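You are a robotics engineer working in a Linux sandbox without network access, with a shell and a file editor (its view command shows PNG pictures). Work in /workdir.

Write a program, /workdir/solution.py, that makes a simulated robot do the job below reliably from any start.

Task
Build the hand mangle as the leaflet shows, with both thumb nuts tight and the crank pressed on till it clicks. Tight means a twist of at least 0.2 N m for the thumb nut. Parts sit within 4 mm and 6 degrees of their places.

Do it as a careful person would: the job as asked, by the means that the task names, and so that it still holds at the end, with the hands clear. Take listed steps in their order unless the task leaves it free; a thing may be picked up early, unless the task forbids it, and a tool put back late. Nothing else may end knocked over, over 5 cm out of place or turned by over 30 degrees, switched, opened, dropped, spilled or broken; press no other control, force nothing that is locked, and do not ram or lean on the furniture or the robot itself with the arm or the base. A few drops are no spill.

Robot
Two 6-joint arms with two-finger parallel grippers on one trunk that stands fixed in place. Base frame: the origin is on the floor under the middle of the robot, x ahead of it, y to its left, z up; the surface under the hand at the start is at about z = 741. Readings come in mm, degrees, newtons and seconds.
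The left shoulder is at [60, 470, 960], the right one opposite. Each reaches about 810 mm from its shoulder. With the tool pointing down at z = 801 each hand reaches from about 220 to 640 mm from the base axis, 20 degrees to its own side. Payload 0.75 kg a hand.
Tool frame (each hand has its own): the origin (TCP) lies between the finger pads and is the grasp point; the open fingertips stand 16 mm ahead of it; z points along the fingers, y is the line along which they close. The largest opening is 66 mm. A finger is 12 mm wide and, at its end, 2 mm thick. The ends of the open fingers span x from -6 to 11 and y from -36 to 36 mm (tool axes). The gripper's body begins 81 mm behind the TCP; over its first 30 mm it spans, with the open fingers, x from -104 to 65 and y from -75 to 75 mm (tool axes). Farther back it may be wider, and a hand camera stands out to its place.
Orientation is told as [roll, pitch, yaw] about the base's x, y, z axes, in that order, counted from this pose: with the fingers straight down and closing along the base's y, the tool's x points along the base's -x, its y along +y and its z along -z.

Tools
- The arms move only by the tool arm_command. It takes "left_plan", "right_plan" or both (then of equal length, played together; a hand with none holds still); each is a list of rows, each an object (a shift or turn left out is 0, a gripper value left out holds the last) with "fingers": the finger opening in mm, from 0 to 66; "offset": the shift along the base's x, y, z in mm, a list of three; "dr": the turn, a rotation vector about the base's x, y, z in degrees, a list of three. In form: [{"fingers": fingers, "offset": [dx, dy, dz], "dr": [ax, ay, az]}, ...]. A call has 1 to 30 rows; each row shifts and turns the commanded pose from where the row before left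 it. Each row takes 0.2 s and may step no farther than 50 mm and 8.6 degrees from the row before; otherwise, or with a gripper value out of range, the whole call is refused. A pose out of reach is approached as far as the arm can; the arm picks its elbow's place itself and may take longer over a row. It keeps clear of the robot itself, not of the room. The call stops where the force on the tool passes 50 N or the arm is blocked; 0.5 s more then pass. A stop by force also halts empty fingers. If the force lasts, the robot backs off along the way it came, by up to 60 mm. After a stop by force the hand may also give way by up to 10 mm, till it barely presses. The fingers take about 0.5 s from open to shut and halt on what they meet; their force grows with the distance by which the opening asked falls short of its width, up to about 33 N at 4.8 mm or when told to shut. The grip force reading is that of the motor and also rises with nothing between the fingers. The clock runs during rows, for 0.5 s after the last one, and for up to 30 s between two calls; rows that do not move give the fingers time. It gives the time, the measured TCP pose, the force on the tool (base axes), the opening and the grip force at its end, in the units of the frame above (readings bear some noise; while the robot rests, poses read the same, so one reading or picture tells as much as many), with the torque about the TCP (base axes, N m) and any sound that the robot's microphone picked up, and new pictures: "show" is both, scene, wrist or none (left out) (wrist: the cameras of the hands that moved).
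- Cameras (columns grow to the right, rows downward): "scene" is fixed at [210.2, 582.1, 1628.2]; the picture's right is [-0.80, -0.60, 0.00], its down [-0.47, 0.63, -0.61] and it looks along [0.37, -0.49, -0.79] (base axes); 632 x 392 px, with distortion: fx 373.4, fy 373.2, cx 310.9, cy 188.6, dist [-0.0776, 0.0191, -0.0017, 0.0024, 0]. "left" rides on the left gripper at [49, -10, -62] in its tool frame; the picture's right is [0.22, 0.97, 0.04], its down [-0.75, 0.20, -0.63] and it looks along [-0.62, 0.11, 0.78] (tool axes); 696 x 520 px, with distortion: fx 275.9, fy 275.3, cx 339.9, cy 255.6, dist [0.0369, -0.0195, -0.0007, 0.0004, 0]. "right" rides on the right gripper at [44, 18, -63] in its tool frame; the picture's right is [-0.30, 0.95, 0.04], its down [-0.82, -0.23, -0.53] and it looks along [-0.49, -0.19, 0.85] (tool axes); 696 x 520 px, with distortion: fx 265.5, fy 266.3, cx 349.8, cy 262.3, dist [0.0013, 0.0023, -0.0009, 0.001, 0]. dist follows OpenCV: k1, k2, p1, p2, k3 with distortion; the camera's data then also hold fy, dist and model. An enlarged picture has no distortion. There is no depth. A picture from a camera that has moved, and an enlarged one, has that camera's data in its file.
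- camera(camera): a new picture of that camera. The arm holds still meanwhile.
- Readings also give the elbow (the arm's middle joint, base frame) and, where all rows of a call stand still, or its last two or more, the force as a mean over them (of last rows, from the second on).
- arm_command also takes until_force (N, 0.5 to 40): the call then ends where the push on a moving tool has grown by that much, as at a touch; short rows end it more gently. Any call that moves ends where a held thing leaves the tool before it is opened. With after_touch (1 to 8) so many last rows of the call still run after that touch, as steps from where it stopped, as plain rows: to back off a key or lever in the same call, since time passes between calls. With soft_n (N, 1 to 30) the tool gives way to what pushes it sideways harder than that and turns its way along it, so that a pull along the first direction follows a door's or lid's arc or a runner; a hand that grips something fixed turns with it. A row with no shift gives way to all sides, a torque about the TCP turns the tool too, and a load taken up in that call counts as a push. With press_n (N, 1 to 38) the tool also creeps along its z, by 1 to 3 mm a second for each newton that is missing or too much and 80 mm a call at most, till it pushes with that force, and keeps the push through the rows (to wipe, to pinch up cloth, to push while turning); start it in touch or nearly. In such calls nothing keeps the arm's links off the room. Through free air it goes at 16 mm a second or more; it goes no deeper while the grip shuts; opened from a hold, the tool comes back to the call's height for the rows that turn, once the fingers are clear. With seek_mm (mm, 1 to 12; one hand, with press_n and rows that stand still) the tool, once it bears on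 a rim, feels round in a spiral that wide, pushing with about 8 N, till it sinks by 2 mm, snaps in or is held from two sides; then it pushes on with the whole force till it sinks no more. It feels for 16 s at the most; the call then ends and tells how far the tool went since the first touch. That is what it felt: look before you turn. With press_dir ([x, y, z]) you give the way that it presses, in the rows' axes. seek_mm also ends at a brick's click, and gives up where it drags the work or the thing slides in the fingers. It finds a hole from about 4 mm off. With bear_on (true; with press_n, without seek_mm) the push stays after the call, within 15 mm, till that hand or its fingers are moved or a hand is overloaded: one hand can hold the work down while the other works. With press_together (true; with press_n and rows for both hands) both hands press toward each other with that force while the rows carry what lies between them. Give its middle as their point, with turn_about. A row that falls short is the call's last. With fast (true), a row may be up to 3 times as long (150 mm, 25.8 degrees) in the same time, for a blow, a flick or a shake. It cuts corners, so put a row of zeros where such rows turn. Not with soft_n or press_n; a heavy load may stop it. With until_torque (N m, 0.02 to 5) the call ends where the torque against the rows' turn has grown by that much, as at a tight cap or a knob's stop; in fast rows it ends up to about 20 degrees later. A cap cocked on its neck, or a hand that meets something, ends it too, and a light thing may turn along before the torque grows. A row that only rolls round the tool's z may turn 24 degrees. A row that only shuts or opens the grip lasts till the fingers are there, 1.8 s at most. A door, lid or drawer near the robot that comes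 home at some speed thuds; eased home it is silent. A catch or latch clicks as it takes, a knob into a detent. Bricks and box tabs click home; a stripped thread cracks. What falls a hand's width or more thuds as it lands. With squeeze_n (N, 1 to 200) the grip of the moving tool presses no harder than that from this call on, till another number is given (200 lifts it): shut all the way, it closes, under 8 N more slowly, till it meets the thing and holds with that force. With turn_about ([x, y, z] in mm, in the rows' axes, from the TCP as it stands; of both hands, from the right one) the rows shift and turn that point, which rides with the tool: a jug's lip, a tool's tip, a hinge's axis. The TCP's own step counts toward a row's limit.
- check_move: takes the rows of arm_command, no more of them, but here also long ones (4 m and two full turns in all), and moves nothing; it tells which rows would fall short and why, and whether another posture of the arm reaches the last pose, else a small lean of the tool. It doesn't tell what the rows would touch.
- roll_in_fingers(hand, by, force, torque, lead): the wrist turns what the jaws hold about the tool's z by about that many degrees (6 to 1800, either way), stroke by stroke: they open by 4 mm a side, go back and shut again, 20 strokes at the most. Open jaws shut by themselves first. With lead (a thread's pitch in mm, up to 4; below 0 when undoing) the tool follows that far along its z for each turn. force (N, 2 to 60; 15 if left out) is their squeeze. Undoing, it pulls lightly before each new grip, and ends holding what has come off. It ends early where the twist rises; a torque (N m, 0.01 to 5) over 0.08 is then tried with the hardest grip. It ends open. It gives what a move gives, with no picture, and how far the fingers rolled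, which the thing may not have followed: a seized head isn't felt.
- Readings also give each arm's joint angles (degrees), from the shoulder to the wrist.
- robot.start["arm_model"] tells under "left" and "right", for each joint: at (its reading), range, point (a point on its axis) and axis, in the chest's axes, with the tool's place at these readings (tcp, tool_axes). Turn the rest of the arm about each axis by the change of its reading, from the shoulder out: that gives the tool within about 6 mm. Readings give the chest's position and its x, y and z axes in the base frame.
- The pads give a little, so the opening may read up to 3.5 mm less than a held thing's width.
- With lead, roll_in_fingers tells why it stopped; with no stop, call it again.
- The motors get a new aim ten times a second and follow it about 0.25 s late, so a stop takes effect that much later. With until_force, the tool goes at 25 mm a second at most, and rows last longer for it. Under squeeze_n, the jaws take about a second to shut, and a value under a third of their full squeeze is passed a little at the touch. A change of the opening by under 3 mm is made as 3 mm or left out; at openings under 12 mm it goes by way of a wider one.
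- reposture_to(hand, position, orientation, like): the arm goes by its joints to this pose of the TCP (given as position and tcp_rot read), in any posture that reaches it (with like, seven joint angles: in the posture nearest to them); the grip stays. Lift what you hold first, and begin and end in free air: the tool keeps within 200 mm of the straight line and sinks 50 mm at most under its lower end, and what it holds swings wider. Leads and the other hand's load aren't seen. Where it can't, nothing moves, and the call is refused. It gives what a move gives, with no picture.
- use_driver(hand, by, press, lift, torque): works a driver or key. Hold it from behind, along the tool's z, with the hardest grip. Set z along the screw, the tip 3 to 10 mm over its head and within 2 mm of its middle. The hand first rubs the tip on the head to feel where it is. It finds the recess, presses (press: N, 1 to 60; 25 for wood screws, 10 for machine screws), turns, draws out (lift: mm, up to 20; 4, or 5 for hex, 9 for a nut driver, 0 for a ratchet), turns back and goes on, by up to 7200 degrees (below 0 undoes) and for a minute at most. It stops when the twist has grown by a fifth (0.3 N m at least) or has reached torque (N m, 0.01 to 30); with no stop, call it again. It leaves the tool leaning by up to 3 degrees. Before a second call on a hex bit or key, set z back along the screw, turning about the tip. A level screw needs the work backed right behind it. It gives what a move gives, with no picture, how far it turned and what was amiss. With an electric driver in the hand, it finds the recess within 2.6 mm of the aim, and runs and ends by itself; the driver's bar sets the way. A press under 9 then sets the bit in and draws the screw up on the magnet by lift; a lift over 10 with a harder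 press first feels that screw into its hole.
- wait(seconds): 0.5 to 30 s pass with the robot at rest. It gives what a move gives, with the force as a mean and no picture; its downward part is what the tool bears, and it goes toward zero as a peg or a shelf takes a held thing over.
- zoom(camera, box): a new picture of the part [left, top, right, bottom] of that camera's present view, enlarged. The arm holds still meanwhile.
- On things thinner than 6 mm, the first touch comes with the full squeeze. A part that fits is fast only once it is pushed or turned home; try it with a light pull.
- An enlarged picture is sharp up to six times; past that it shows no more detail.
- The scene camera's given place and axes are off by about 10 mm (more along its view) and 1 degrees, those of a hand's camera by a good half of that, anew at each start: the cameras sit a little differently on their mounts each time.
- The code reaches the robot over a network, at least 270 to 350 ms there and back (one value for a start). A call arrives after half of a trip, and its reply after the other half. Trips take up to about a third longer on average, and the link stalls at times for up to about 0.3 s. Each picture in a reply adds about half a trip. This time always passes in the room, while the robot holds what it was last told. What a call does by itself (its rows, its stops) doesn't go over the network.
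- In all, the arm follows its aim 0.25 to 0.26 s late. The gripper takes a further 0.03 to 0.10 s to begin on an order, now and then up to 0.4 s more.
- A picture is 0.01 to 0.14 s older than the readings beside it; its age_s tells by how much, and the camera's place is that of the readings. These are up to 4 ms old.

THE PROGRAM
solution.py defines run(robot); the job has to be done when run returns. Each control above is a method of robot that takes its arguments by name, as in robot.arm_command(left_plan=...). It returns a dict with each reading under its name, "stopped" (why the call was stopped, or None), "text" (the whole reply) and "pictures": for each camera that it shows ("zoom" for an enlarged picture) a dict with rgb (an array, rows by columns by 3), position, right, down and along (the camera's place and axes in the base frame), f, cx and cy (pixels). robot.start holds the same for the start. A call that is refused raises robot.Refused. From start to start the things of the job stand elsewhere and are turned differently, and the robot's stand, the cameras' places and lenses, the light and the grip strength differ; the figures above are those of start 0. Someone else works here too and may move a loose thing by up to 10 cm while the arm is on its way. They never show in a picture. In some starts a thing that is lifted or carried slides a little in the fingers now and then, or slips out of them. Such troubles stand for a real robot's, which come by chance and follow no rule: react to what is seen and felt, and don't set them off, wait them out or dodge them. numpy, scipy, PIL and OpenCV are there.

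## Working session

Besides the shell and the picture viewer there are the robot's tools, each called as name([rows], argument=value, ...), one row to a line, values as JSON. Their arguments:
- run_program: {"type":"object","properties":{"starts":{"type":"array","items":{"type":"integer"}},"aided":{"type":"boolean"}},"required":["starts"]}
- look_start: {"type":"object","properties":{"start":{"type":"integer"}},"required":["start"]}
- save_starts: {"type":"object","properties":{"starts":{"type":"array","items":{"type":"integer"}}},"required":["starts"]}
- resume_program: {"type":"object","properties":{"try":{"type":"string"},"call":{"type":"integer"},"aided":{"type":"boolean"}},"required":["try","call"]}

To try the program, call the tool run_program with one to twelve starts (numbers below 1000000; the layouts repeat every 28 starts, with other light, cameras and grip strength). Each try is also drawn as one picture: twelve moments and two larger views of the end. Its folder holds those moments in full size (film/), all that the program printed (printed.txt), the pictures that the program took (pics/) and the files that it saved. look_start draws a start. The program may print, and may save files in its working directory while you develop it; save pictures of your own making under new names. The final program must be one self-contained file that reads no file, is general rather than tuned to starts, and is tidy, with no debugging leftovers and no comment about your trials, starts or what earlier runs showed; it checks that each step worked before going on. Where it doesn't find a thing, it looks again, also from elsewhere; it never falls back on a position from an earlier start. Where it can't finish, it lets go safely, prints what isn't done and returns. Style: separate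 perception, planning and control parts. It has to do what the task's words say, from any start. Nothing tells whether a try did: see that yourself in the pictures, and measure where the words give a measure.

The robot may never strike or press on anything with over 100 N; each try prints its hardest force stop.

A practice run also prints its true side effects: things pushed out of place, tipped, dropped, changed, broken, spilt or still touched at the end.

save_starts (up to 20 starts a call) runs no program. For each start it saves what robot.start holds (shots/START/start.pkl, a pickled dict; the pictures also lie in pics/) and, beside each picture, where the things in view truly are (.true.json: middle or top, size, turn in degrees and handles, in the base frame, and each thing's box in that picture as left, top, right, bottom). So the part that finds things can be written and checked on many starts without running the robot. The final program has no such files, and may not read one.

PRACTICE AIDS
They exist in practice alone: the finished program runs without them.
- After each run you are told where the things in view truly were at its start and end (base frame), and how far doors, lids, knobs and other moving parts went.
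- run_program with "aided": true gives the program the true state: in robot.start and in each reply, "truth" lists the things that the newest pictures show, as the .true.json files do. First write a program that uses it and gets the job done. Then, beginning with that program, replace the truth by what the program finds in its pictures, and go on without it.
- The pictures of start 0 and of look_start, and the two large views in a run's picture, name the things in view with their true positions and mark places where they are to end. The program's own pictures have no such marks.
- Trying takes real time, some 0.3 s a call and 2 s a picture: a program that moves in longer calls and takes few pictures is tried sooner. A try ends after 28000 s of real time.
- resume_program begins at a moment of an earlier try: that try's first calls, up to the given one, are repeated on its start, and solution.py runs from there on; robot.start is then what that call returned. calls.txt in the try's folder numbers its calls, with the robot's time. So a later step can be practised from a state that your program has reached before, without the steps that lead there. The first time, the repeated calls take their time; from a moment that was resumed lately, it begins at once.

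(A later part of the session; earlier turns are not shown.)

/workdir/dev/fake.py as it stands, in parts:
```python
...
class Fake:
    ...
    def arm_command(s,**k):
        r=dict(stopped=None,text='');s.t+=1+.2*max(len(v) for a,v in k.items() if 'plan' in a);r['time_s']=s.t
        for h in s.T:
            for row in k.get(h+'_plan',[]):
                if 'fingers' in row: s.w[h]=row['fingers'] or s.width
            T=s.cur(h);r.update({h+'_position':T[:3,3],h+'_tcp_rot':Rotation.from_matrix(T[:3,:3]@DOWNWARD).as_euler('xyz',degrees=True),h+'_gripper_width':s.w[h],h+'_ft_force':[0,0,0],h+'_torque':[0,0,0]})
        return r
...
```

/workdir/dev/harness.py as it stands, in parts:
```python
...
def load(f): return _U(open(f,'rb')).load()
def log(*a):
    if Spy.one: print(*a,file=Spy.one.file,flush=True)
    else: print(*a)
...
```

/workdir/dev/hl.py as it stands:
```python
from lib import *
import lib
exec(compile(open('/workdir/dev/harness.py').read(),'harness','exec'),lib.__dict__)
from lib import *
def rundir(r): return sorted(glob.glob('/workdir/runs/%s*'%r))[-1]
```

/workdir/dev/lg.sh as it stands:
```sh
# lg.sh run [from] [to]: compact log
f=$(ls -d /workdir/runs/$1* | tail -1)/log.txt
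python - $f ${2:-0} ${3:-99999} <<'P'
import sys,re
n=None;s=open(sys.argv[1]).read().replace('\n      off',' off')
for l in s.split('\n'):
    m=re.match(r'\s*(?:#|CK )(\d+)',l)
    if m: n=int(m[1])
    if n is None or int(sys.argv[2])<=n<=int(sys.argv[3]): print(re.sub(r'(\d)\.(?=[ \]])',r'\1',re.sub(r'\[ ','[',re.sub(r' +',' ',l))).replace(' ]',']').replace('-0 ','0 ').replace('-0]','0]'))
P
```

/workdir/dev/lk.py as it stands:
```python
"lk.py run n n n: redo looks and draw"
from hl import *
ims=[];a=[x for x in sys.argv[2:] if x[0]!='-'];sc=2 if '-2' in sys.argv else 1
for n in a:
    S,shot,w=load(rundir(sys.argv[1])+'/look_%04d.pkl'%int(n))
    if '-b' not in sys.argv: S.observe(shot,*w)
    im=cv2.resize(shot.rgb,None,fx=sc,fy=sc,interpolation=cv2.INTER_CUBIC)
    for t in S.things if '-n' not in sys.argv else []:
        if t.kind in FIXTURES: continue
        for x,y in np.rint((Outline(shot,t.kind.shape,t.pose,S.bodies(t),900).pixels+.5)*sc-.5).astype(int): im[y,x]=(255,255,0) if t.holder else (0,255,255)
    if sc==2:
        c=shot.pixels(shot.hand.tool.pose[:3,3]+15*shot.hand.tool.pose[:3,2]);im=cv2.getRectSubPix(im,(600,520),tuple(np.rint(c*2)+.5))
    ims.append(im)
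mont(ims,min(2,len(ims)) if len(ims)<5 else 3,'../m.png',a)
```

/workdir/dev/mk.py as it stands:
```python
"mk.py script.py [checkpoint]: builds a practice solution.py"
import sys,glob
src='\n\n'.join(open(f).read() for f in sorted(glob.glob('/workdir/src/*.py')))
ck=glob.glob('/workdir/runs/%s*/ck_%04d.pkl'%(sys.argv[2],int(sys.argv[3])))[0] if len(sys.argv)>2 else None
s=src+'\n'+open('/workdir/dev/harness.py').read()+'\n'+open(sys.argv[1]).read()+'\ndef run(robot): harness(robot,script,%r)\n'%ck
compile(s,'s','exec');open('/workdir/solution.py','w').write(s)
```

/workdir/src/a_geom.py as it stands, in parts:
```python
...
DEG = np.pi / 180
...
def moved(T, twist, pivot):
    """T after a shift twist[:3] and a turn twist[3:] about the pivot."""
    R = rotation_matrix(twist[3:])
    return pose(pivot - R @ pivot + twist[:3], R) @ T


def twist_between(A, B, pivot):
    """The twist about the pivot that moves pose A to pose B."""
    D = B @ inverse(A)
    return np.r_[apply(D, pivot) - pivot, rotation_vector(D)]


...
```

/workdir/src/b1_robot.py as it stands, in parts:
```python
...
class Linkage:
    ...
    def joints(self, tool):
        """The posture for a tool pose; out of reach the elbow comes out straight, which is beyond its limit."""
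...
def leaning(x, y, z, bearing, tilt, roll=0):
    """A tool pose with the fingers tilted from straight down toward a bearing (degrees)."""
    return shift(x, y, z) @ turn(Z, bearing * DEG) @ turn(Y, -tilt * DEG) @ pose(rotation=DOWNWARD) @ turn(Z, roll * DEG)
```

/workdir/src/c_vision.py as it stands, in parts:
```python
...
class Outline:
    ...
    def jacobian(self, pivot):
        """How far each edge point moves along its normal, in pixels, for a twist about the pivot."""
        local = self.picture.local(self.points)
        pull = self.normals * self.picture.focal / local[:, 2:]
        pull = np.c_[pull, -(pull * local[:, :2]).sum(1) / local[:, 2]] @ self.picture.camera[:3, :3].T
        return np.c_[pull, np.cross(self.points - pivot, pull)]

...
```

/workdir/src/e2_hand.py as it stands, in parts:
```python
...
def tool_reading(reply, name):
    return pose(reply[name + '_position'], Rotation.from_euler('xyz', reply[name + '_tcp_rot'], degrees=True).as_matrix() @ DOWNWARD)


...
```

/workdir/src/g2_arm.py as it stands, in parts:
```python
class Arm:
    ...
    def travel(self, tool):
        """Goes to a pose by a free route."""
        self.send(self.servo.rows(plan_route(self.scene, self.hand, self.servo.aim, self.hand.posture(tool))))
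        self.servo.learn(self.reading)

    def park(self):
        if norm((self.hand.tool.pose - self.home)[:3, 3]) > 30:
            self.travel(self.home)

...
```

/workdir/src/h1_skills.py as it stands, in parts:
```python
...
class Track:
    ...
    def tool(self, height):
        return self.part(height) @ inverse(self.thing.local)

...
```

```bash
cd /workdir/dev; bash lg.sh 020 166 | cut -c1-130
```

```text
 #166 326s L 4 [520.4 175 800.4] F [2 -1 3] w 15.9 off [0.4 0.1 -0.3 0 -0.1 0.1]
 #167 look 0.5s base 80/321 d0.5,0.0 e(2,4,-1) | pan 69>75/614 d0.3,0.1 e(2,6,-4) | bar 81/381 d0.8,0.2
 #168 329s L 5 [519.7 176.8 770.6] F [1 0 3] w 15.9 off [-0.5 0.5 -0.2 0 -0.1 0.1]
 #169 330s L 1 f0 [519.8 176.9 770.3] F [0 0 4] w 2.1 
 #170 332s L 4 [519.1 177.4 802.5] F [2 -1 -6] w 2.1 off [-0.2 0.9 -1 0.1 0.1 0.1]
 #171 look 0.2s pan* 80/601 d1.6,0.8 e(1,6,-2) | bar 82/412 d1.1,0.2
PUT pan left pinch (74.3, 0, 12) skew [0 0] lean 1/0 from [596.4 179.4 777.4] to [469 -18.2 751.7] seat cpu 2
 #172 336s L 12 [456.8 77 832.7] F [-9 8 0] w 2.1 
 #173 look 0.9s base 70>70/389 d2.3,0.2 e(2,4,-1) | pan* 78>78/599 d0.6,0.4 e(3,6,-2)
 #174 339s L 3 [455.2 53.2 801.3] F [1 -1 1] w 2.1 
 #175 look 0.7s base 78>78/422 d0.6,0.1 e(2,4,-1) | pan* 81/604 d0.4,0.1 e(2,5,-1)
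 #176 342s L 2 [458 56.7 787.1] F [2 -1 2] w 2.1 off [0.4 2.1 -2.1 0.1 0.3 -0.2]
 #177 look 0.6s base 70>70/488 d0.2,0.1 e(2,4,-1) | pan* 80/608 d0.1,0.3 e(2,5,-1)
 miss 3.3 h 1.5 [0.4 3.1 0 0.2 0.3 -0.3]
 #178 344s L 1 [457.4 56.7 785.9] F [5 -6 -5] w 2.1 off [0 2.1 -3.1 0.3 0.4 0.2]
 #179 look 0.7s base 74>74/505 d0.1,0.1 e(2,5,-1) | pan* 81/607 d0.1,0.2 e(3,5,-1)
 miss 2.3 h 1.5 [-0.1 2.1 0 0.3 0.5 0.2]
 #180 347s L 1 [458.4 55.3 787.8] F [13 -11 -5] w 2.1 off [0.9 0.5 -1.1 -0.1 -0.1 0.2]
 #181 look 0.7s base 71>71/513 d0.1,0.0 e(2,5,-1) | pan* 81/605 d0.1,0.1 e(3,5,-2)
 miss 1.5 h 4.2 [1 0.6 0 -0.3 -0.2 0.2]
 #182 349s L 1 [458.6 54.3 792.4] F [-4 3 -2] w 2.1 off [1.1 -0.4 3.6 -0.1 -0.1 0.3]
 #183 350s L 2 [456.9 54.3 783.1] F [-3 3 6] w 2.1 off [-0.8 -0.3 1.4 -0.3 0.2 -0.2]
 #184 352s L 1 [457.2 54.4 780.5] F [-12 12 13] w 2.1 off [-0.5 -0.1 5.5 -0.3 0.3 0]
 #185 353s L 1 [457.1 54.5 780.9] F [4 -3 -2] w 2.1 
 #186 354s L 1 f13 [456.3 54.9 781.1] F [2 -2 -4] w 13.2 
 #187 356s L 6 [456.8 54.2 843.2] F [0 0 -3] w 13.2 off [-0.2 -0.7 2 -0.1 -0.1 0.1]
 #188 look 0.4s base 72/519 d0.3,0.1 e(2,5,-1) | pan 74>74/590 d1.2,0.6 e(2,4,-2)
 seated [0.3 -0.8 -0.6 0.5 -0.2 0]
CK 188 post
 #189 363s L 23 [278.5 481.2 1101] F [5 -1 3] w 13.2 
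PICK post right pinch (0, 0, 130) skew [0 0] lean 59/59 from [555.8 -260.6 745.6] to [490 101.1 753] seat cpu 7
 #190 364s R 1 f28 [272.3 -505.3 1101.6] F [4 0 1] w 27.9 
 #191 370s R 24 [485.2 -253.5 922.7] F [1 1 1] w 27.9 
 #192 look 0.3s base 91/114 d2.0,0.2 e(2,5,-1) | post 67>69/285 d1.3,0.5 e(4,4,-1) | post 77/271 d0.8,1.8
 #193 372s R 3 [524.4 -249.7 903.5] F [-6 -3 2] w 27.9 off [1.2 1.9 2.2 0.1 0.1 0.1]
 #194 look 0.3s base 93/74 d0.4,0.0 e(2,4,-1) | post 72>72/301 d0.6,0.5 e(3,4,-1) | post 71/289 d0.5,0.6
 #195 375s R 5 [547.4 -249.6 886.6] F [-4 -3 2] w 27.9 off [-1.2 1.9 0.1 0 -0.1 0.3]
 #196 376s R 1 f0 [547.9 -250 886.6] F [-5 -3 2] w 13.2 
 #197 378s R 6 [547.4 -251.6 934.1] F [0 0 -6] w 13.2 off [-0.3 0.8 0 -0.3 -0.1 0.2]
 #198 look 0.4s post* 69>68/249 d1.6,1.3 e(5,5,-0) | post 66/160 d0.7,0.1
PUT post right pinch (0, 0, 130) skew [0 0] lean 59/58 from [558 -258.2 795.5] to [490.3 101 753] seat cpu 8
 #199 386s R 30 [453.3 -75.8 947.6] F [-6 -6 -2] w 13.2 
 #200 389s R 10 [442.8 31.3 924.6] F [-8 -7 1] w 13.2 
 #201 look 0.3s base 89/136 d1.6,0.2 e(2,4,-1) | post* 69>69/247 d0.2,0.0 e(3,5,0)
 #202 392s R 2 [480.6 92.5 923.4] F [-12 -9 0] w 13.2 
 #203 look 0.4s base 77>80/60 d0.0,0.0 e(2,4,-1) | post* 68>67/249 d0.1,0.1 e(3,5,-0)
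 #204 394s R 2 [483 92 908.9] F [1 2 2] w 13.2 off [0.2 0.8 -0.6 0.2 0 0.3]
 #205 look 0.3s post* 65>65/248 d0.1,0.1 e(2,5,-0)
 miss 1.5 h 4.1 [-0.1 1.5 0 0.3 0 0.3]
 #206 396s R 2 [481 92.2 898.4] F [1 0 2] w 13.2 off [-1.2 0.9 0.7 0.4 -0.1 0.2]
 #207 398s R 3 [480.2 92.5 883.7] F [-8 -6 1] w 13.2 off [-1.6 1.2 0.1 0.3 -0.3 0.3]
 #208 399s R 2 [481 92.3 874.9] F [-3 -3 4] w 13.2 off [-0.5 1.1 4 0.3 0.1 0.1]
 #209 400s R 1 [480.9 92.4 874.7] F [-1 0 -4] w 13.2 
 #210 401s R 1 f19 [480.5 92.7 875.6] F [-3 -2 -3] w 19.2 
 #211 404s R 6 [485.3 39.6 906] F [7 7 -3] w 19.2 off [1.6 -1.9 -0.6 0.3 0.3 -0.3]
 #212 look 0.2s base 90/88 d0.4,0.0 e(2,4,-1) | post 62>67/242 d1.6,0.8 e(4,5,-0)
 seated [-0.1 0.5 -0.9 -0.1 0.5 0.6]
CK 212 post
PICK post right pinch (0, 0, 130) skew [0 0] lean 14/14 from [552.1 -311.2 745.9] to [503.8 -132.8 754.1] seat cpu 10
 #213 406s R 1 f28 [483.8 38.9 905.4] F [4 4 -4] w 28.2 
 #214 409s R 11 [540.8 -339.4 955.1] F [0 1 3] w 28.2 
 #215 look 0.2s base 75/171 d1.4,0.1 e(2,4,-1) | post 56>59/133 d0.6,0.4 e(5,5,-1)
 #216 412s R 4 [545.5 -327 909.7] F [1 0 3] w 28.2 off [0.2 0.7 0.2 0.1 0.1 0]
 #217 look 0.2s base 73/193 d0.5,0.1 e(2,4,-1) | post 56>56/219 d0.7,0.1 e(5,4,-1)
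 #218 414s R 5 [547.7 -321.9 879.8] F [0 0 3] w 28.2 off [1.3 -1.8 -1.2 -0.1 0.1 -0.3]
 #219 416s R 1 f0 [547.8 -320.8 880] F [1 -1 2] w 13.2 
 #220 418s R 6 [549.5 -322 926.6] F [0 0 -6] w 13.2 off [1.4 -0.5 -1.2 0.1 0.1 0]
 #221 look 0.4s base 77/252 d0.2,0.1 e(3,4,-1) | post* 58>58/214 d1.1,0.8 e(4,4,-1)
PUT post right pinch (0, 0, 130) skew [0 0] lean 14/14 from [553.5 -310.1 793.8] to [504 -132.6 754.1] seat cpu 11
 #222 426s R 30 [516.3 -160.4 1006.1] F [-8 -7 -4] w 13.2 
 #223 428s R 8 [499.1 -116.5 941.4] F [-5 -4 0] w 13.2 
 #224 look 0.3s base 82/457 d0.9,0.1 e(3,4,-1) | post* 64>66/217 d0.2,0.2 e(3,5,-2)
 #225 430s R 1 [500.8 -140.7 939.3] F [9 8 0] w 13.2 
 #226 look 0.5s base 79>79/497 d0.1,0.0 e(3,4,-1) | post* 64>65/218 d0.0,0.2 e(2,6,-2)
 #227 433s R 2 [498.1 -139.8 926.6] F [2 0 2] w 13.2 off [-0.8 -0.9 -0.4 0.1 -0.1 -0.4]
 #228 look 0.5s base 79>79/515 d0.1,0.0 e(3,4,-1) | post* 63>64/219 d0.0,0.1 e(3,6,-2)
 miss 1.8 h 3.7 [-1 -1.4 0 -0.1 -0.1 -0.4]
 #229 435s R 1 [499.5 -138.3 927.9] F [-8 -7 -3] w 13.2 off [0.6 0.8 0.9 -0.1 0 0]
 #230 look 0.5s base 78>81/518 d0.1,0.0 e(3,4,-1) | post* 63>64/213 d0.1,0.2 e(3,6,-2)
 miss 1.1 h 5.6 [0.1 0.5 0 -0.1 0.1 0]
 #231 437s R 2 [501.8 -137.4 921.9] F [3 4 10] w 13.2 off [3 1.4 5.4 0 -0.8 0.1]
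 #232 look 0.3s base 79/493 d0.2,0.0 e(3,4,-1) | post* 63>64/217 d0.2,0.3 e(3,6,-2)
 #233 441s R 10 [500.9 -137.9 921.9] F [9 8 3] w 13.2 off [2.3 1.1 4.7 0.2 -0.9 0]
 #234 look 0.3s base 80/498 d0.1,0.0 e(3,4,-1) | post* 62>67/219 d0.1,0.2 e(3,6,-2)
 #235 445s R 10 [501.1 -137.6 921.8] F [7 5 2] w 13.2 off [2.6 1.4 6.4 0.5 -0.9 0.3]
 #236 look 0.3s base 82/498 d0.1,0.0 e(3,4,-1) | post* 64>64/221 d0.0,0.1 e(4,6,-2)
 #237 449s R 10 [500.9 -138 921.8] F [10 8 3] w 13.2 off [2.5 1 7.9 0.5 -0.8 0.2]
 #238 look 0.3s base 81/501 d0.0,0.0 e(3,4,-1) | post* 63>64/221 d0.1,0.1 e(3,6,-2)
 #239 451s R 3 [499 -138.8 937.9] F [2 1 -5] w 13.2 off [0.6 0.5 -1.9 -0.2 0.2 0.4]
CK 239 end
```

```bash
cd /workdir/dev; python lk.py 020 201 212 217 230 >/dev/null
```

```text
(no output)
```

View /workdir/m.png

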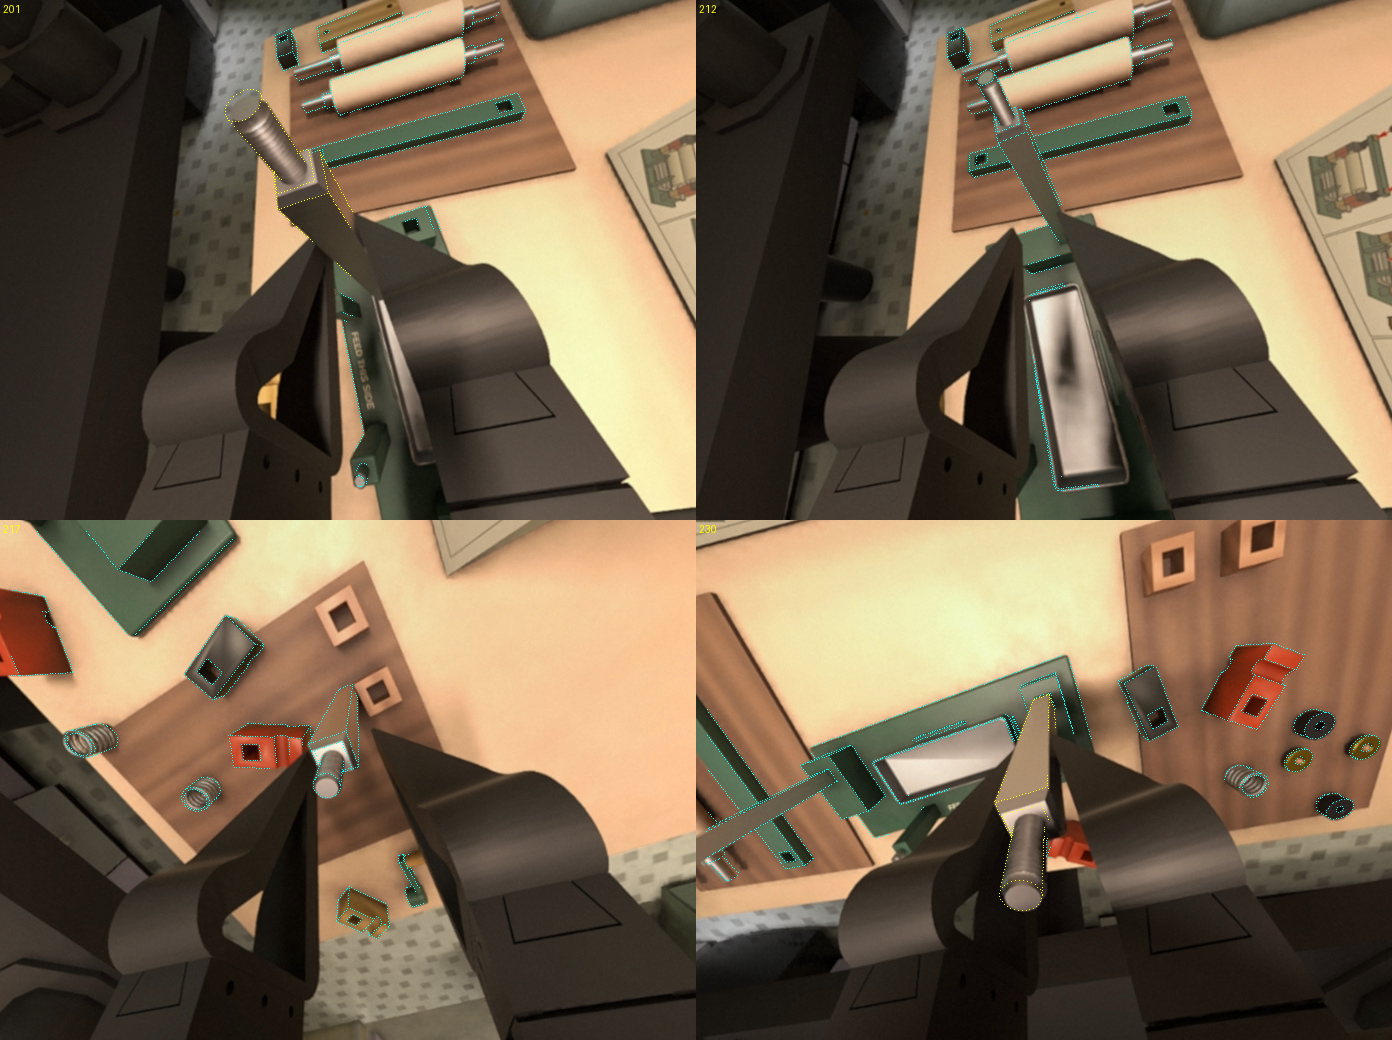

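```bash
cd /workdir/dev; cat > sd.py <<'E'
from hl import *
def calls(run):
    f=open(rundir(run)+'/calls.pkl','rb');out=[]
    try:
        while 1: out.append(pickle.load(f))
    except EOFError: return out
def apply_rows(T,rows):
    out=[]
    for r in rows:
        T=moved(T,np.r_[r.get('offset',[0,0,0]),np.array(r.get('dr',[0,0,0]))*DEG],T[:3,3]);out.append(T)
    return out
if __name__=='__main__':
    np.set_printoptions(precision=2,suppress=True,linewidth=200,sign=' ',floatmode='fixed')
    job=load(rundir('018')+'/ck_0159.pkl')
    for arm in job.arms.values():
        h=arm.hand.name;C=arm.servo.command;lk=arm.hand.linkage;q0=arm.reading;print(h,arm.servo.state[6:18]/DEG)
        for n,name,k,r in calls('020'):
            if h+'_plan' in k:
                C=apply_rows(C,k[h+'_plan'])[-1];T=tool_reading(r,h);q=lk.joints(T);J=lk.jacobian(q,T[:3,3]);J[:3]/=1000
                tau=J.T@np.r_[r[h+'_ft_force'],r[h+'_torque']]
                if 170<n<186 or n>221: print(n,'dq',np.clip((q-q0)/DEG,-9,9),'lag',(lk.joints(C)-q)/DEG,'tau',-tau)
                q0=q
E
python sd.py
```

```text
left [ 0.00  0.18  0.12  0.98  0.41  2.15  0.09  0.65  0.44  0.20  0.22  0.18]
172 dq [-9.00  1.22 -8.19 -2.92  7.18  9.00] lag [-0.14 -0.42 -0.98 -0.06  0.07  0.34] tau [ 0.20 -1.54 -3.24 -0.24 -2.35 -0.00]
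174 dq [-1.88  6.24 -5.99 -0.02 -0.86 -1.41] lag [ 0.09 -0.49 -0.18  0.03 -0.29 -0.25] tau [ 0.01  0.71  0.61  0.07  0.15  0.03]
176 dq [ 0.35  1.05  0.70  0.23 -1.69  0.43] lag [-0.01 -0.47 -0.42  0.20 -0.13 -0.19] tau [-0.41  0.89  0.63 -0.02  0.08  0.06]
178 dq [-0.11 -0.01  0.24  0.20 -0.22 -0.63] lag [-0.24 -2.61 -0.28  0.15 -0.31 -0.16] tau [ 0.15 -1.62  0.59  0.01  1.38 -0.02]
180 dq [-0.08 -0.46  0.53  0.11 -0.85 -0.05] lag [-0.23 -2.41 -0.44  0.09  0.22 -0.21] tau [-0.79 -0.02  3.18 -0.10  3.14  0.02]
182 dq [-0.03 -0.07 -0.76 -0.05  0.89 -0.13] lag [-0.18 -1.66 -0.69 -0.34 -0.03  0.19] tau [ 0.49 -1.99 -2.01 -0.08 -0.97 -0.04]
183 dq [ 0.01  0.54  0.81 -0.42 -1.25  0.57] lag [-0.20 -0.20 -0.36  0.07 -0.20 -0.21] tau [-0.07  2.32  0.28  0.06 -0.99 -0.06]
184 dq [ 0.05  0.32 -0.11 -0.08 -0.16 -0.10] lag [-0.26  0.13 -0.21  0.15 -0.72 -0.13] tau [ 0.19  4.22 -1.24 -0.02 -3.35  0.02]
185 dq [ 0.00 -0.08  0.07  0.00  0.00 -0.00] lag [ 0.02 -2.34 -0.18 -0.31  0.20  0.09] tau [-0.55 -0.23  0.93 -0.27  1.14 -0.02]
right [ 0.00  0.15  0.16  1.14  0.46  2.25  0.07  0.59  0.49  0.19  0.22  0.19]
222 dq [ 9.00 -1.39 -9.00 -9.00  1.69 -9.00] lag [-0.04 -0.62 -0.37  0.07 -0.53 -0.35] tau [ 0.69 -1.85 -3.39 -0.06 -2.24 -0.06]
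223 dq [ 6.34  8.68 -2.75 -5.12  0.25 -9.00] lag [ 0.04 -0.47 -0.69 -0.07 -0.30 -0.48] tau [ 0.03 -0.23 -1.59 -0.21 -1.41 -0.01]
225 dq [-2.21 -3.78  7.00  0.47 -3.81 -1.70] lag [ 0.07 -2.01  0.05  0.30 -0.34 -0.57] tau [-0.50 -0.01  2.68  0.07  2.27  0.02]
227 dq [ 0.14  0.03  2.38  0.15 -2.48  0.32] lag [ 0.05 -0.04 -0.57 -0.08  0.01 -0.29] tau [ 0.31  0.69  0.67  0.12  0.14 -0.00]
229 dq [ 0.03  0.47 -1.08  0.02  0.69 -0.60] lag [-0.13 -0.36 -0.78  0.16 -0.13 -0.29] tau [ 0.61 -1.56 -3.25 -0.07 -1.97  0.00]
231 dq [ 0.11  0.25  0.89 -0.75 -1.79  0.51] lag [-0.11 -0.34  0.95  0.21 -0.75  0.10] tau [-0.74  5.50  4.35  0.23  1.05  0.01]
233 dq [-0.12 -0.35  0.56  0.41 -0.41 -0.23] lag [-0.17 -1.63  0.24  0.53 -0.10 -0.42] tau [-0.44  1.76  3.73  0.30  2.29 -0.00]
235 dq [-0.14 -0.15  0.25  0.41 -0.45 -0.55] lag [-0.06 -1.47  0.28  0.21 -0.03  0.02] tau [ 0.19  1.61  2.99  0.48  1.83  0.01]
237 dq [-0.04 -0.03  0.04  0.07  0.06 -0.07] lag [-0.02 -1.42  0.52  0.14 -0.43  0.04] tau [-0.17  2.07  4.03  0.47  2.39 -0.02]
239 dq [ 0.01 -0.21 -2.92  0.54  4.21 -1.03] lag [-0.07 -2.32 -0.59 -0.00 -0.13  0.19] tau [ 0.07 -2.71 -1.07 -0.08  0.42  0.01]
```

```bash
cd /workdir/dev; cat > x3.py <<'E'
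def script(job):
    arms=list(job.arms.values());R=arms[0].robot
    for a in arms: a.park()
    arms[0].travel(leaning(440,300,1000,0,0));arms[1].travel(leaning(500,-140,1000,20,30))
    q0=[a.hand.linkage.joints(a.servo.command) for a in arms];C=[a.servo.command for a in arms]
    def go(tag,seq):
        plans={}
        for i,a in enumerate(arms):
            rows=[]
            for d in seq:
                T=a.hand.linkage.tool(q0[i]+np.array(d)*DEG);s=twist_between(C[i],T,C[i][:3,3]);C[i]=T
                rows.append({'offset':s[:3].tolist(),'dr':(s[3:]/DEG).tolist()})
            plans[a.hand.name+'_plan']=rows
        r=R.arm_command(**plans)
        with np.printoptions(precision=2,sign=' ',floatmode='fixed'):
            log(tag,*[x for i,a in enumerate(arms) for x in ((a.hand.linkage.joints(tool_reading(r,a.hand.name))-q0[i])/DEG-seq[-1],np.round(r[a.hand.name+'_position']-C[i][:3,3],1).tolist())])
    p=np.array([.2,2.2,1,.4,.4,.4]);d=np.array([.4,.7,.9,.5,-1.5,.5]);up=-(np.sign(d)*p+d);z=np.zeros(6)
    for n in (3,8):
        for _ in range(7): go('cyc%d'%n,[up/2,up,up,-d]+list(np.linspace(-d,z,n+1)[1:]))
    for _ in range(4): go('zero',[z])
    for k in range(1,13): go('mono',[np.sign(d)*.07*k])
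    for k in range(1,7): go('mon2',[np.sign(d)*(.84+.25*k)])
E
python mk.py x3.py
```

```text
(no output)
```

run_program(starts=[2], aided=true)

```text
start 2: the program ran to its end; ended at 75 s after 40 calls; force stops 0; side effects: none; picture: runs/021_start2/film.png
truly, at the start (base frame, mm): mangle base middle [539.0, -49.0, 789.0], turned -99.0 degrees; drip pan middle [596.0, 171.0, 757.0], turned 175.0 degrees; feed shelf middle [367.0, 31.0, 748.0], turned 154.0 degrees; top bar middle [512.0, 233.0, 754.0], turned 176.0 degrees; long axle roller middle [529.0, 393.0, 769.0], turned 85.0 degrees; short axle roller middle [521.0, 318.0, 769.0], turned 85.0 degrees; square post middle [552.0, -264.0, 844.0], turned 88.0 degrees; beech bearing middle [681.0, -395.0, 757.0], turned -162.0 degrees; red bearing middle [463.0, -319.0, 769.0], turned 58.0 degrees; black bearing middle [469.0, -234.0, 758.0], turned 104.0 degrees; pressure spring middle [360.0, -325.0, 761.0], turned 144.0 degrees; thick washer middle [366.0, -383.0, 757.0], turned -93.0 degrees; square post middle [548.0, -315.0, 844.0], turned 79.0 degrees; beech bearing middle [418.0, -577.0, 757.0], turned 28.0 degrees; red bearing middle [328.0, -127.0, 763.0], turned 148.0 degrees; black bearing middle [398.0, -110.0, 752.0], turned -167.0 degrees
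truly, at the end (base frame, mm): mangle base middle [539.0, -49.0, 789.0], turned -99.0 degrees; drip pan middle [596.0, 171.0, 757.0], turned 175.0 degrees; feed shelf middle [367.0, 31.0, 748.0], turned 154.0 degrees; top bar middle [512.0, 233.0, 754.0], turned 176.0 degrees; long axle roller middle [529.0, 393.0, 769.0], turned 85.0 degrees; short axle roller middle [521.0, 318.0, 769.0], turned 85.0 degrees; square post middle [552.0, -264.0, 844.0], turned 88.0 degrees; beech bearing middle [681.0, -395.0, 757.0], turned -162.0 degrees; red bearing middle [463.0, -319.0, 769.0], turned 58.0 degrees; black bearing middle [469.0, -234.0, 758.0], turned 104.0 degrees; pressure spring middle [360.0, -325.0, 761.0], turned 144.0 degrees; thick washer middle [366.0, -383.0, 757.0], turned -93.0 degrees; square post middle [548.0, -315.0, 844.0], turned 79.0 degrees; beech bearing middle [418.0, -577.0, 757.0], turned 28.0 degrees; red bearing middle [328.0, -127.0, 763.0], turned 148.0 degrees; black bearing middle [398.0, -110.0, 752.0], turned -167.0 degrees
calls 40 time 74.7 cpu 0 MB 93
```

```bash
cd /workdir; grep -v '#' runs/021_start2/log.txt | tr -s ' '
```

```text
cyc3 [-0.02 0.13 0.37 0.14 0.18 -0.08] [-1.7, 1.1, -2.9] [-0.32 0.45 0.15 0.12 0.05 -0.23] [1.4, -2.5, -5.5]
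cyc3 [ 0.07 -0.19 0.68 -0.18 0.16 0.16] [-3.2, 1.3, -2.2] [-0.47 0.65 -0.41 0.15 0.75 -0.52] [2.5, -3.7, -4.7]
cyc3 [-0.02 -0.19 0.68 -0.17 0.15 -0.33] [-3.5, 0.7, -2.2] [-0.43 0.56 -0.22 0.23 0.29 -0.44] [2.5, -2.7, -4.4]
cyc3 [ 0.12 -0.04 0.36 -0.17 0.33 -0.09] [-2.3, 1.3, -1.6] [-0.23 0.54 -0.15 -0.07 0.46 -0.25] [1.3, -2.3, -4.8]
cyc3 [-0.05 0.01 0.19 0.02 0.75 -0.09] [-3.2, 1.1, -1.1] [-0.31 0.91 -0.68 -0.17 0.88 -0.20] [2.8, -2.6, -5.4]
cyc3 [ 0.09 -0.11 0.44 -0.16 0.54 -0.22] [-3.4, 1.6, -1.5] [-0.33 0.67 -0.35 0.00 0.72 -0.56] [1.9, -3.0, -5.2]
cyc3 [ 0.13 -0.13 0.36 -0.26 0.59 0.03] [-3.3, 1.5, -1.0] [-0.47 0.70 -0.31 0.07 0.29 -0.45] [3.3, -3.0, -5.1]
cyc8 [ 0.07 -0.12 0.64 -0.07 0.39 -0.05] [-3.6, 1.9, -2.5] [-0.45 0.58 -0.01 -0.03 0.36 -0.42] [2.3, -4.0, -6.1]
cyc8 [ 0.09 -0.17 0.45 -0.31 0.42 -0.00] [-3.3, 1.0, -1.1] [-0.43 0.52 -0.17 0.56 0.59 -0.64] [1.1, -2.9, -5.1]
cyc8 [ 0.09 -0.13 0.37 -0.31 0.46 0.10] [-3.1, 0.9, -1.0] [-0.50 0.44 -0.08 0.26 0.70 -0.68] [1.5, -4.5, -4.9]
cyc8 [-0.00 -0.12 0.33 -0.22 0.52 0.09] [-3.3, 0.6, -0.9] [-0.45 0.17 0.22 0.11 0.28 -0.37] [1.3, -4.3, -3.6]
cyc8 [ 0.24 -0.25 0.47 -0.44 0.52 0.37] [-3.5, 1.8, -0.7] [-0.70 0.35 0.06 0.31 0.61 -0.79] [2.3, -6.2, -5.0]
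cyc8 [ 0.02 -0.25 0.50 -0.27 0.36 0.12] [-3.5, 0.7, -0.8] [-0.72 0.28 -0.20 0.37 1.05 -0.99] [2.1, -6.6, -3.2]
cyc8 [ 0.02 -0.06 0.25 -0.18 0.46 0.21] [-2.6, 0.6, -0.9] [-0.75 0.08 0.08 0.66 0.86 -1.26] [1.2, -6.6, -3.1]
zero [ 0.02 -0.08 0.30 -0.18 0.43 0.21] [-2.7, 0.7, -1.0] [-0.70 0.18 0.10 0.55 0.88 -1.13] [1.1, -6.5, -4.2]
zero [ 0.02 -0.08 0.30 -0.18 0.43 0.21] [-2.7, 0.7, -1.0] [-0.70 0.18 0.10 0.55 0.88 -1.13] [1.1, -6.5, -4.2]
zero [ 0.02 -0.08 0.30 -0.18 0.43 0.21] [-2.7, 0.7, -1.0] [-0.70 0.18 0.10 0.55 0.88 -1.13] [1.1, -6.5, -4.2]
zero [ 0.02 -0.08 0.30 -0.18 0.43 0.21] [-2.7, 0.7, -1.0] [-0.70 0.18 0.10 0.55 0.88 -1.13] [1.1, -6.5, -4.2]
mono [-0.07 -0.17 0.25 -0.21 0.40 0.12] [-2.8, -0.0, -0.1] [-0.71 0.31 -0.02 0.59 0.86 -1.19] [1.6, -6.1, -4.6]
mono [-0.12 -0.21 0.16 -0.18 0.50 0.05] [-3.0, -0.3, 0.6] [-0.55 0.19 0.09 0.42 0.73 -0.98] [0.8, -5.2, -3.8]
mono [-0.06 -0.27 0.35 -0.20 0.44 0.11] [-3.4, 0.3, 0.1] [-0.60 0.17 0.21 0.30 0.68 -0.87] [1.1, -6.0, -4.4]
mono [-0.14 -0.24 0.40 -0.18 0.32 0.01] [-3.4, -0.3, -0.4] [-0.58 0.23 0.10 0.33 0.73 -0.73] [1.1, -5.6, -4.3]
mono [-0.11 -0.31 0.65 -0.20 0.21 0.03] [-4.0, 0.1, -1.1] [-0.58 0.13 0.20 0.25 0.66 -0.80] [1.1, -5.9, -3.8]
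mono [-0.16 -0.22 0.51 -0.22 0.32 -0.02] [-3.9, -0.4, -1.1] [-0.48 0.12 0.33 0.10 0.49 -0.54] [0.8, -5.4, -4.2]
mono [ 0.01 -0.17 0.50 -0.29 0.21 0.04] [-3.1, 0.3, -1.4] [-0.50 0.15 0.28 0.14 0.60 -0.53] [0.7, -5.6, -4.4]
mono [ 0.05 -0.21 0.66 -0.26 0.06 0.07] [-3.1, 0.7, -1.9] [-0.53 0.12 0.38 0.08 0.57 -0.54] [0.8, -6.2, -4.7]
mono [-0.02 -0.19 0.58 -0.28 0.18 -0.01] [-3.4, 0.3, -1.6] [-0.46 0.07 0.44 0.01 0.47 -0.28] [0.5, -5.7, -4.5]
mono [ 0.06 -0.29 0.68 -0.35 0.10 0.07] [-3.5, 0.7, -1.5] [-0.53 -0.04 0.50 -0.08 0.46 -0.33] [0.9, -6.6, -3.7]
mono [ 0.01 -0.21 0.56 -0.37 0.21 0.01] [-3.5, 0.2, -1.4] [-0.49 -0.05 0.52 -0.01 0.43 -0.28] [0.5, -6.1, -3.7]
mono [ 0.05 -0.26 0.60 -0.35 0.19 0.03] [-3.5, 0.6, -1.2] [-0.57 0.04 0.48 0.18 0.42 -0.57] [0.8, -6.2, -4.4]
mon2 [ 0.04 -0.31 0.63 -0.45 0.13 -0.10] [-3.6, 0.2, -1.0] [-0.51 0.22 0.28 0.08 0.77 -0.46] [0.6, -6.2, -5.3]
mon2 [-0.09 -0.20 0.40 -0.18 0.32 -0.32] [-3.2, -0.0, -0.6] [-0.71 0.14 0.38 0.51 0.54 -0.73] [1.1, -6.6, -5.0]
mon2 [-0.06 -0.34 0.52 -0.36 0.20 0.19] [-3.6, -0.4, -0.2] [-0.52 -0.06 0.40 0.31 0.53 -0.49] [0.3, -5.7, -3.1]
mon2 [-0.10 -0.27 0.59 -0.02 0.25 0.14] [-3.6, 0.6, -1.0] [-0.59 0.13 0.17 0.18 0.69 -0.48] [1.4, -6.1, -3.6]
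mon2 [ 0.09 -0.11 0.34 -0.22 0.52 0.22] [-3.2, 1.2, -0.9] [-0.44 0.02 0.47 0.06 0.37 -0.35] [0.4, -5.4, -4.0]
mon2 [ 0.07 -0.22 0.34 -0.28 0.45 0.16] [-3.1, 0.8, -0.2] [-0.44 0.20 0.13 -0.02 0.64 -0.42] [1.2, -5.2, -3.7]
CK 40 end
```

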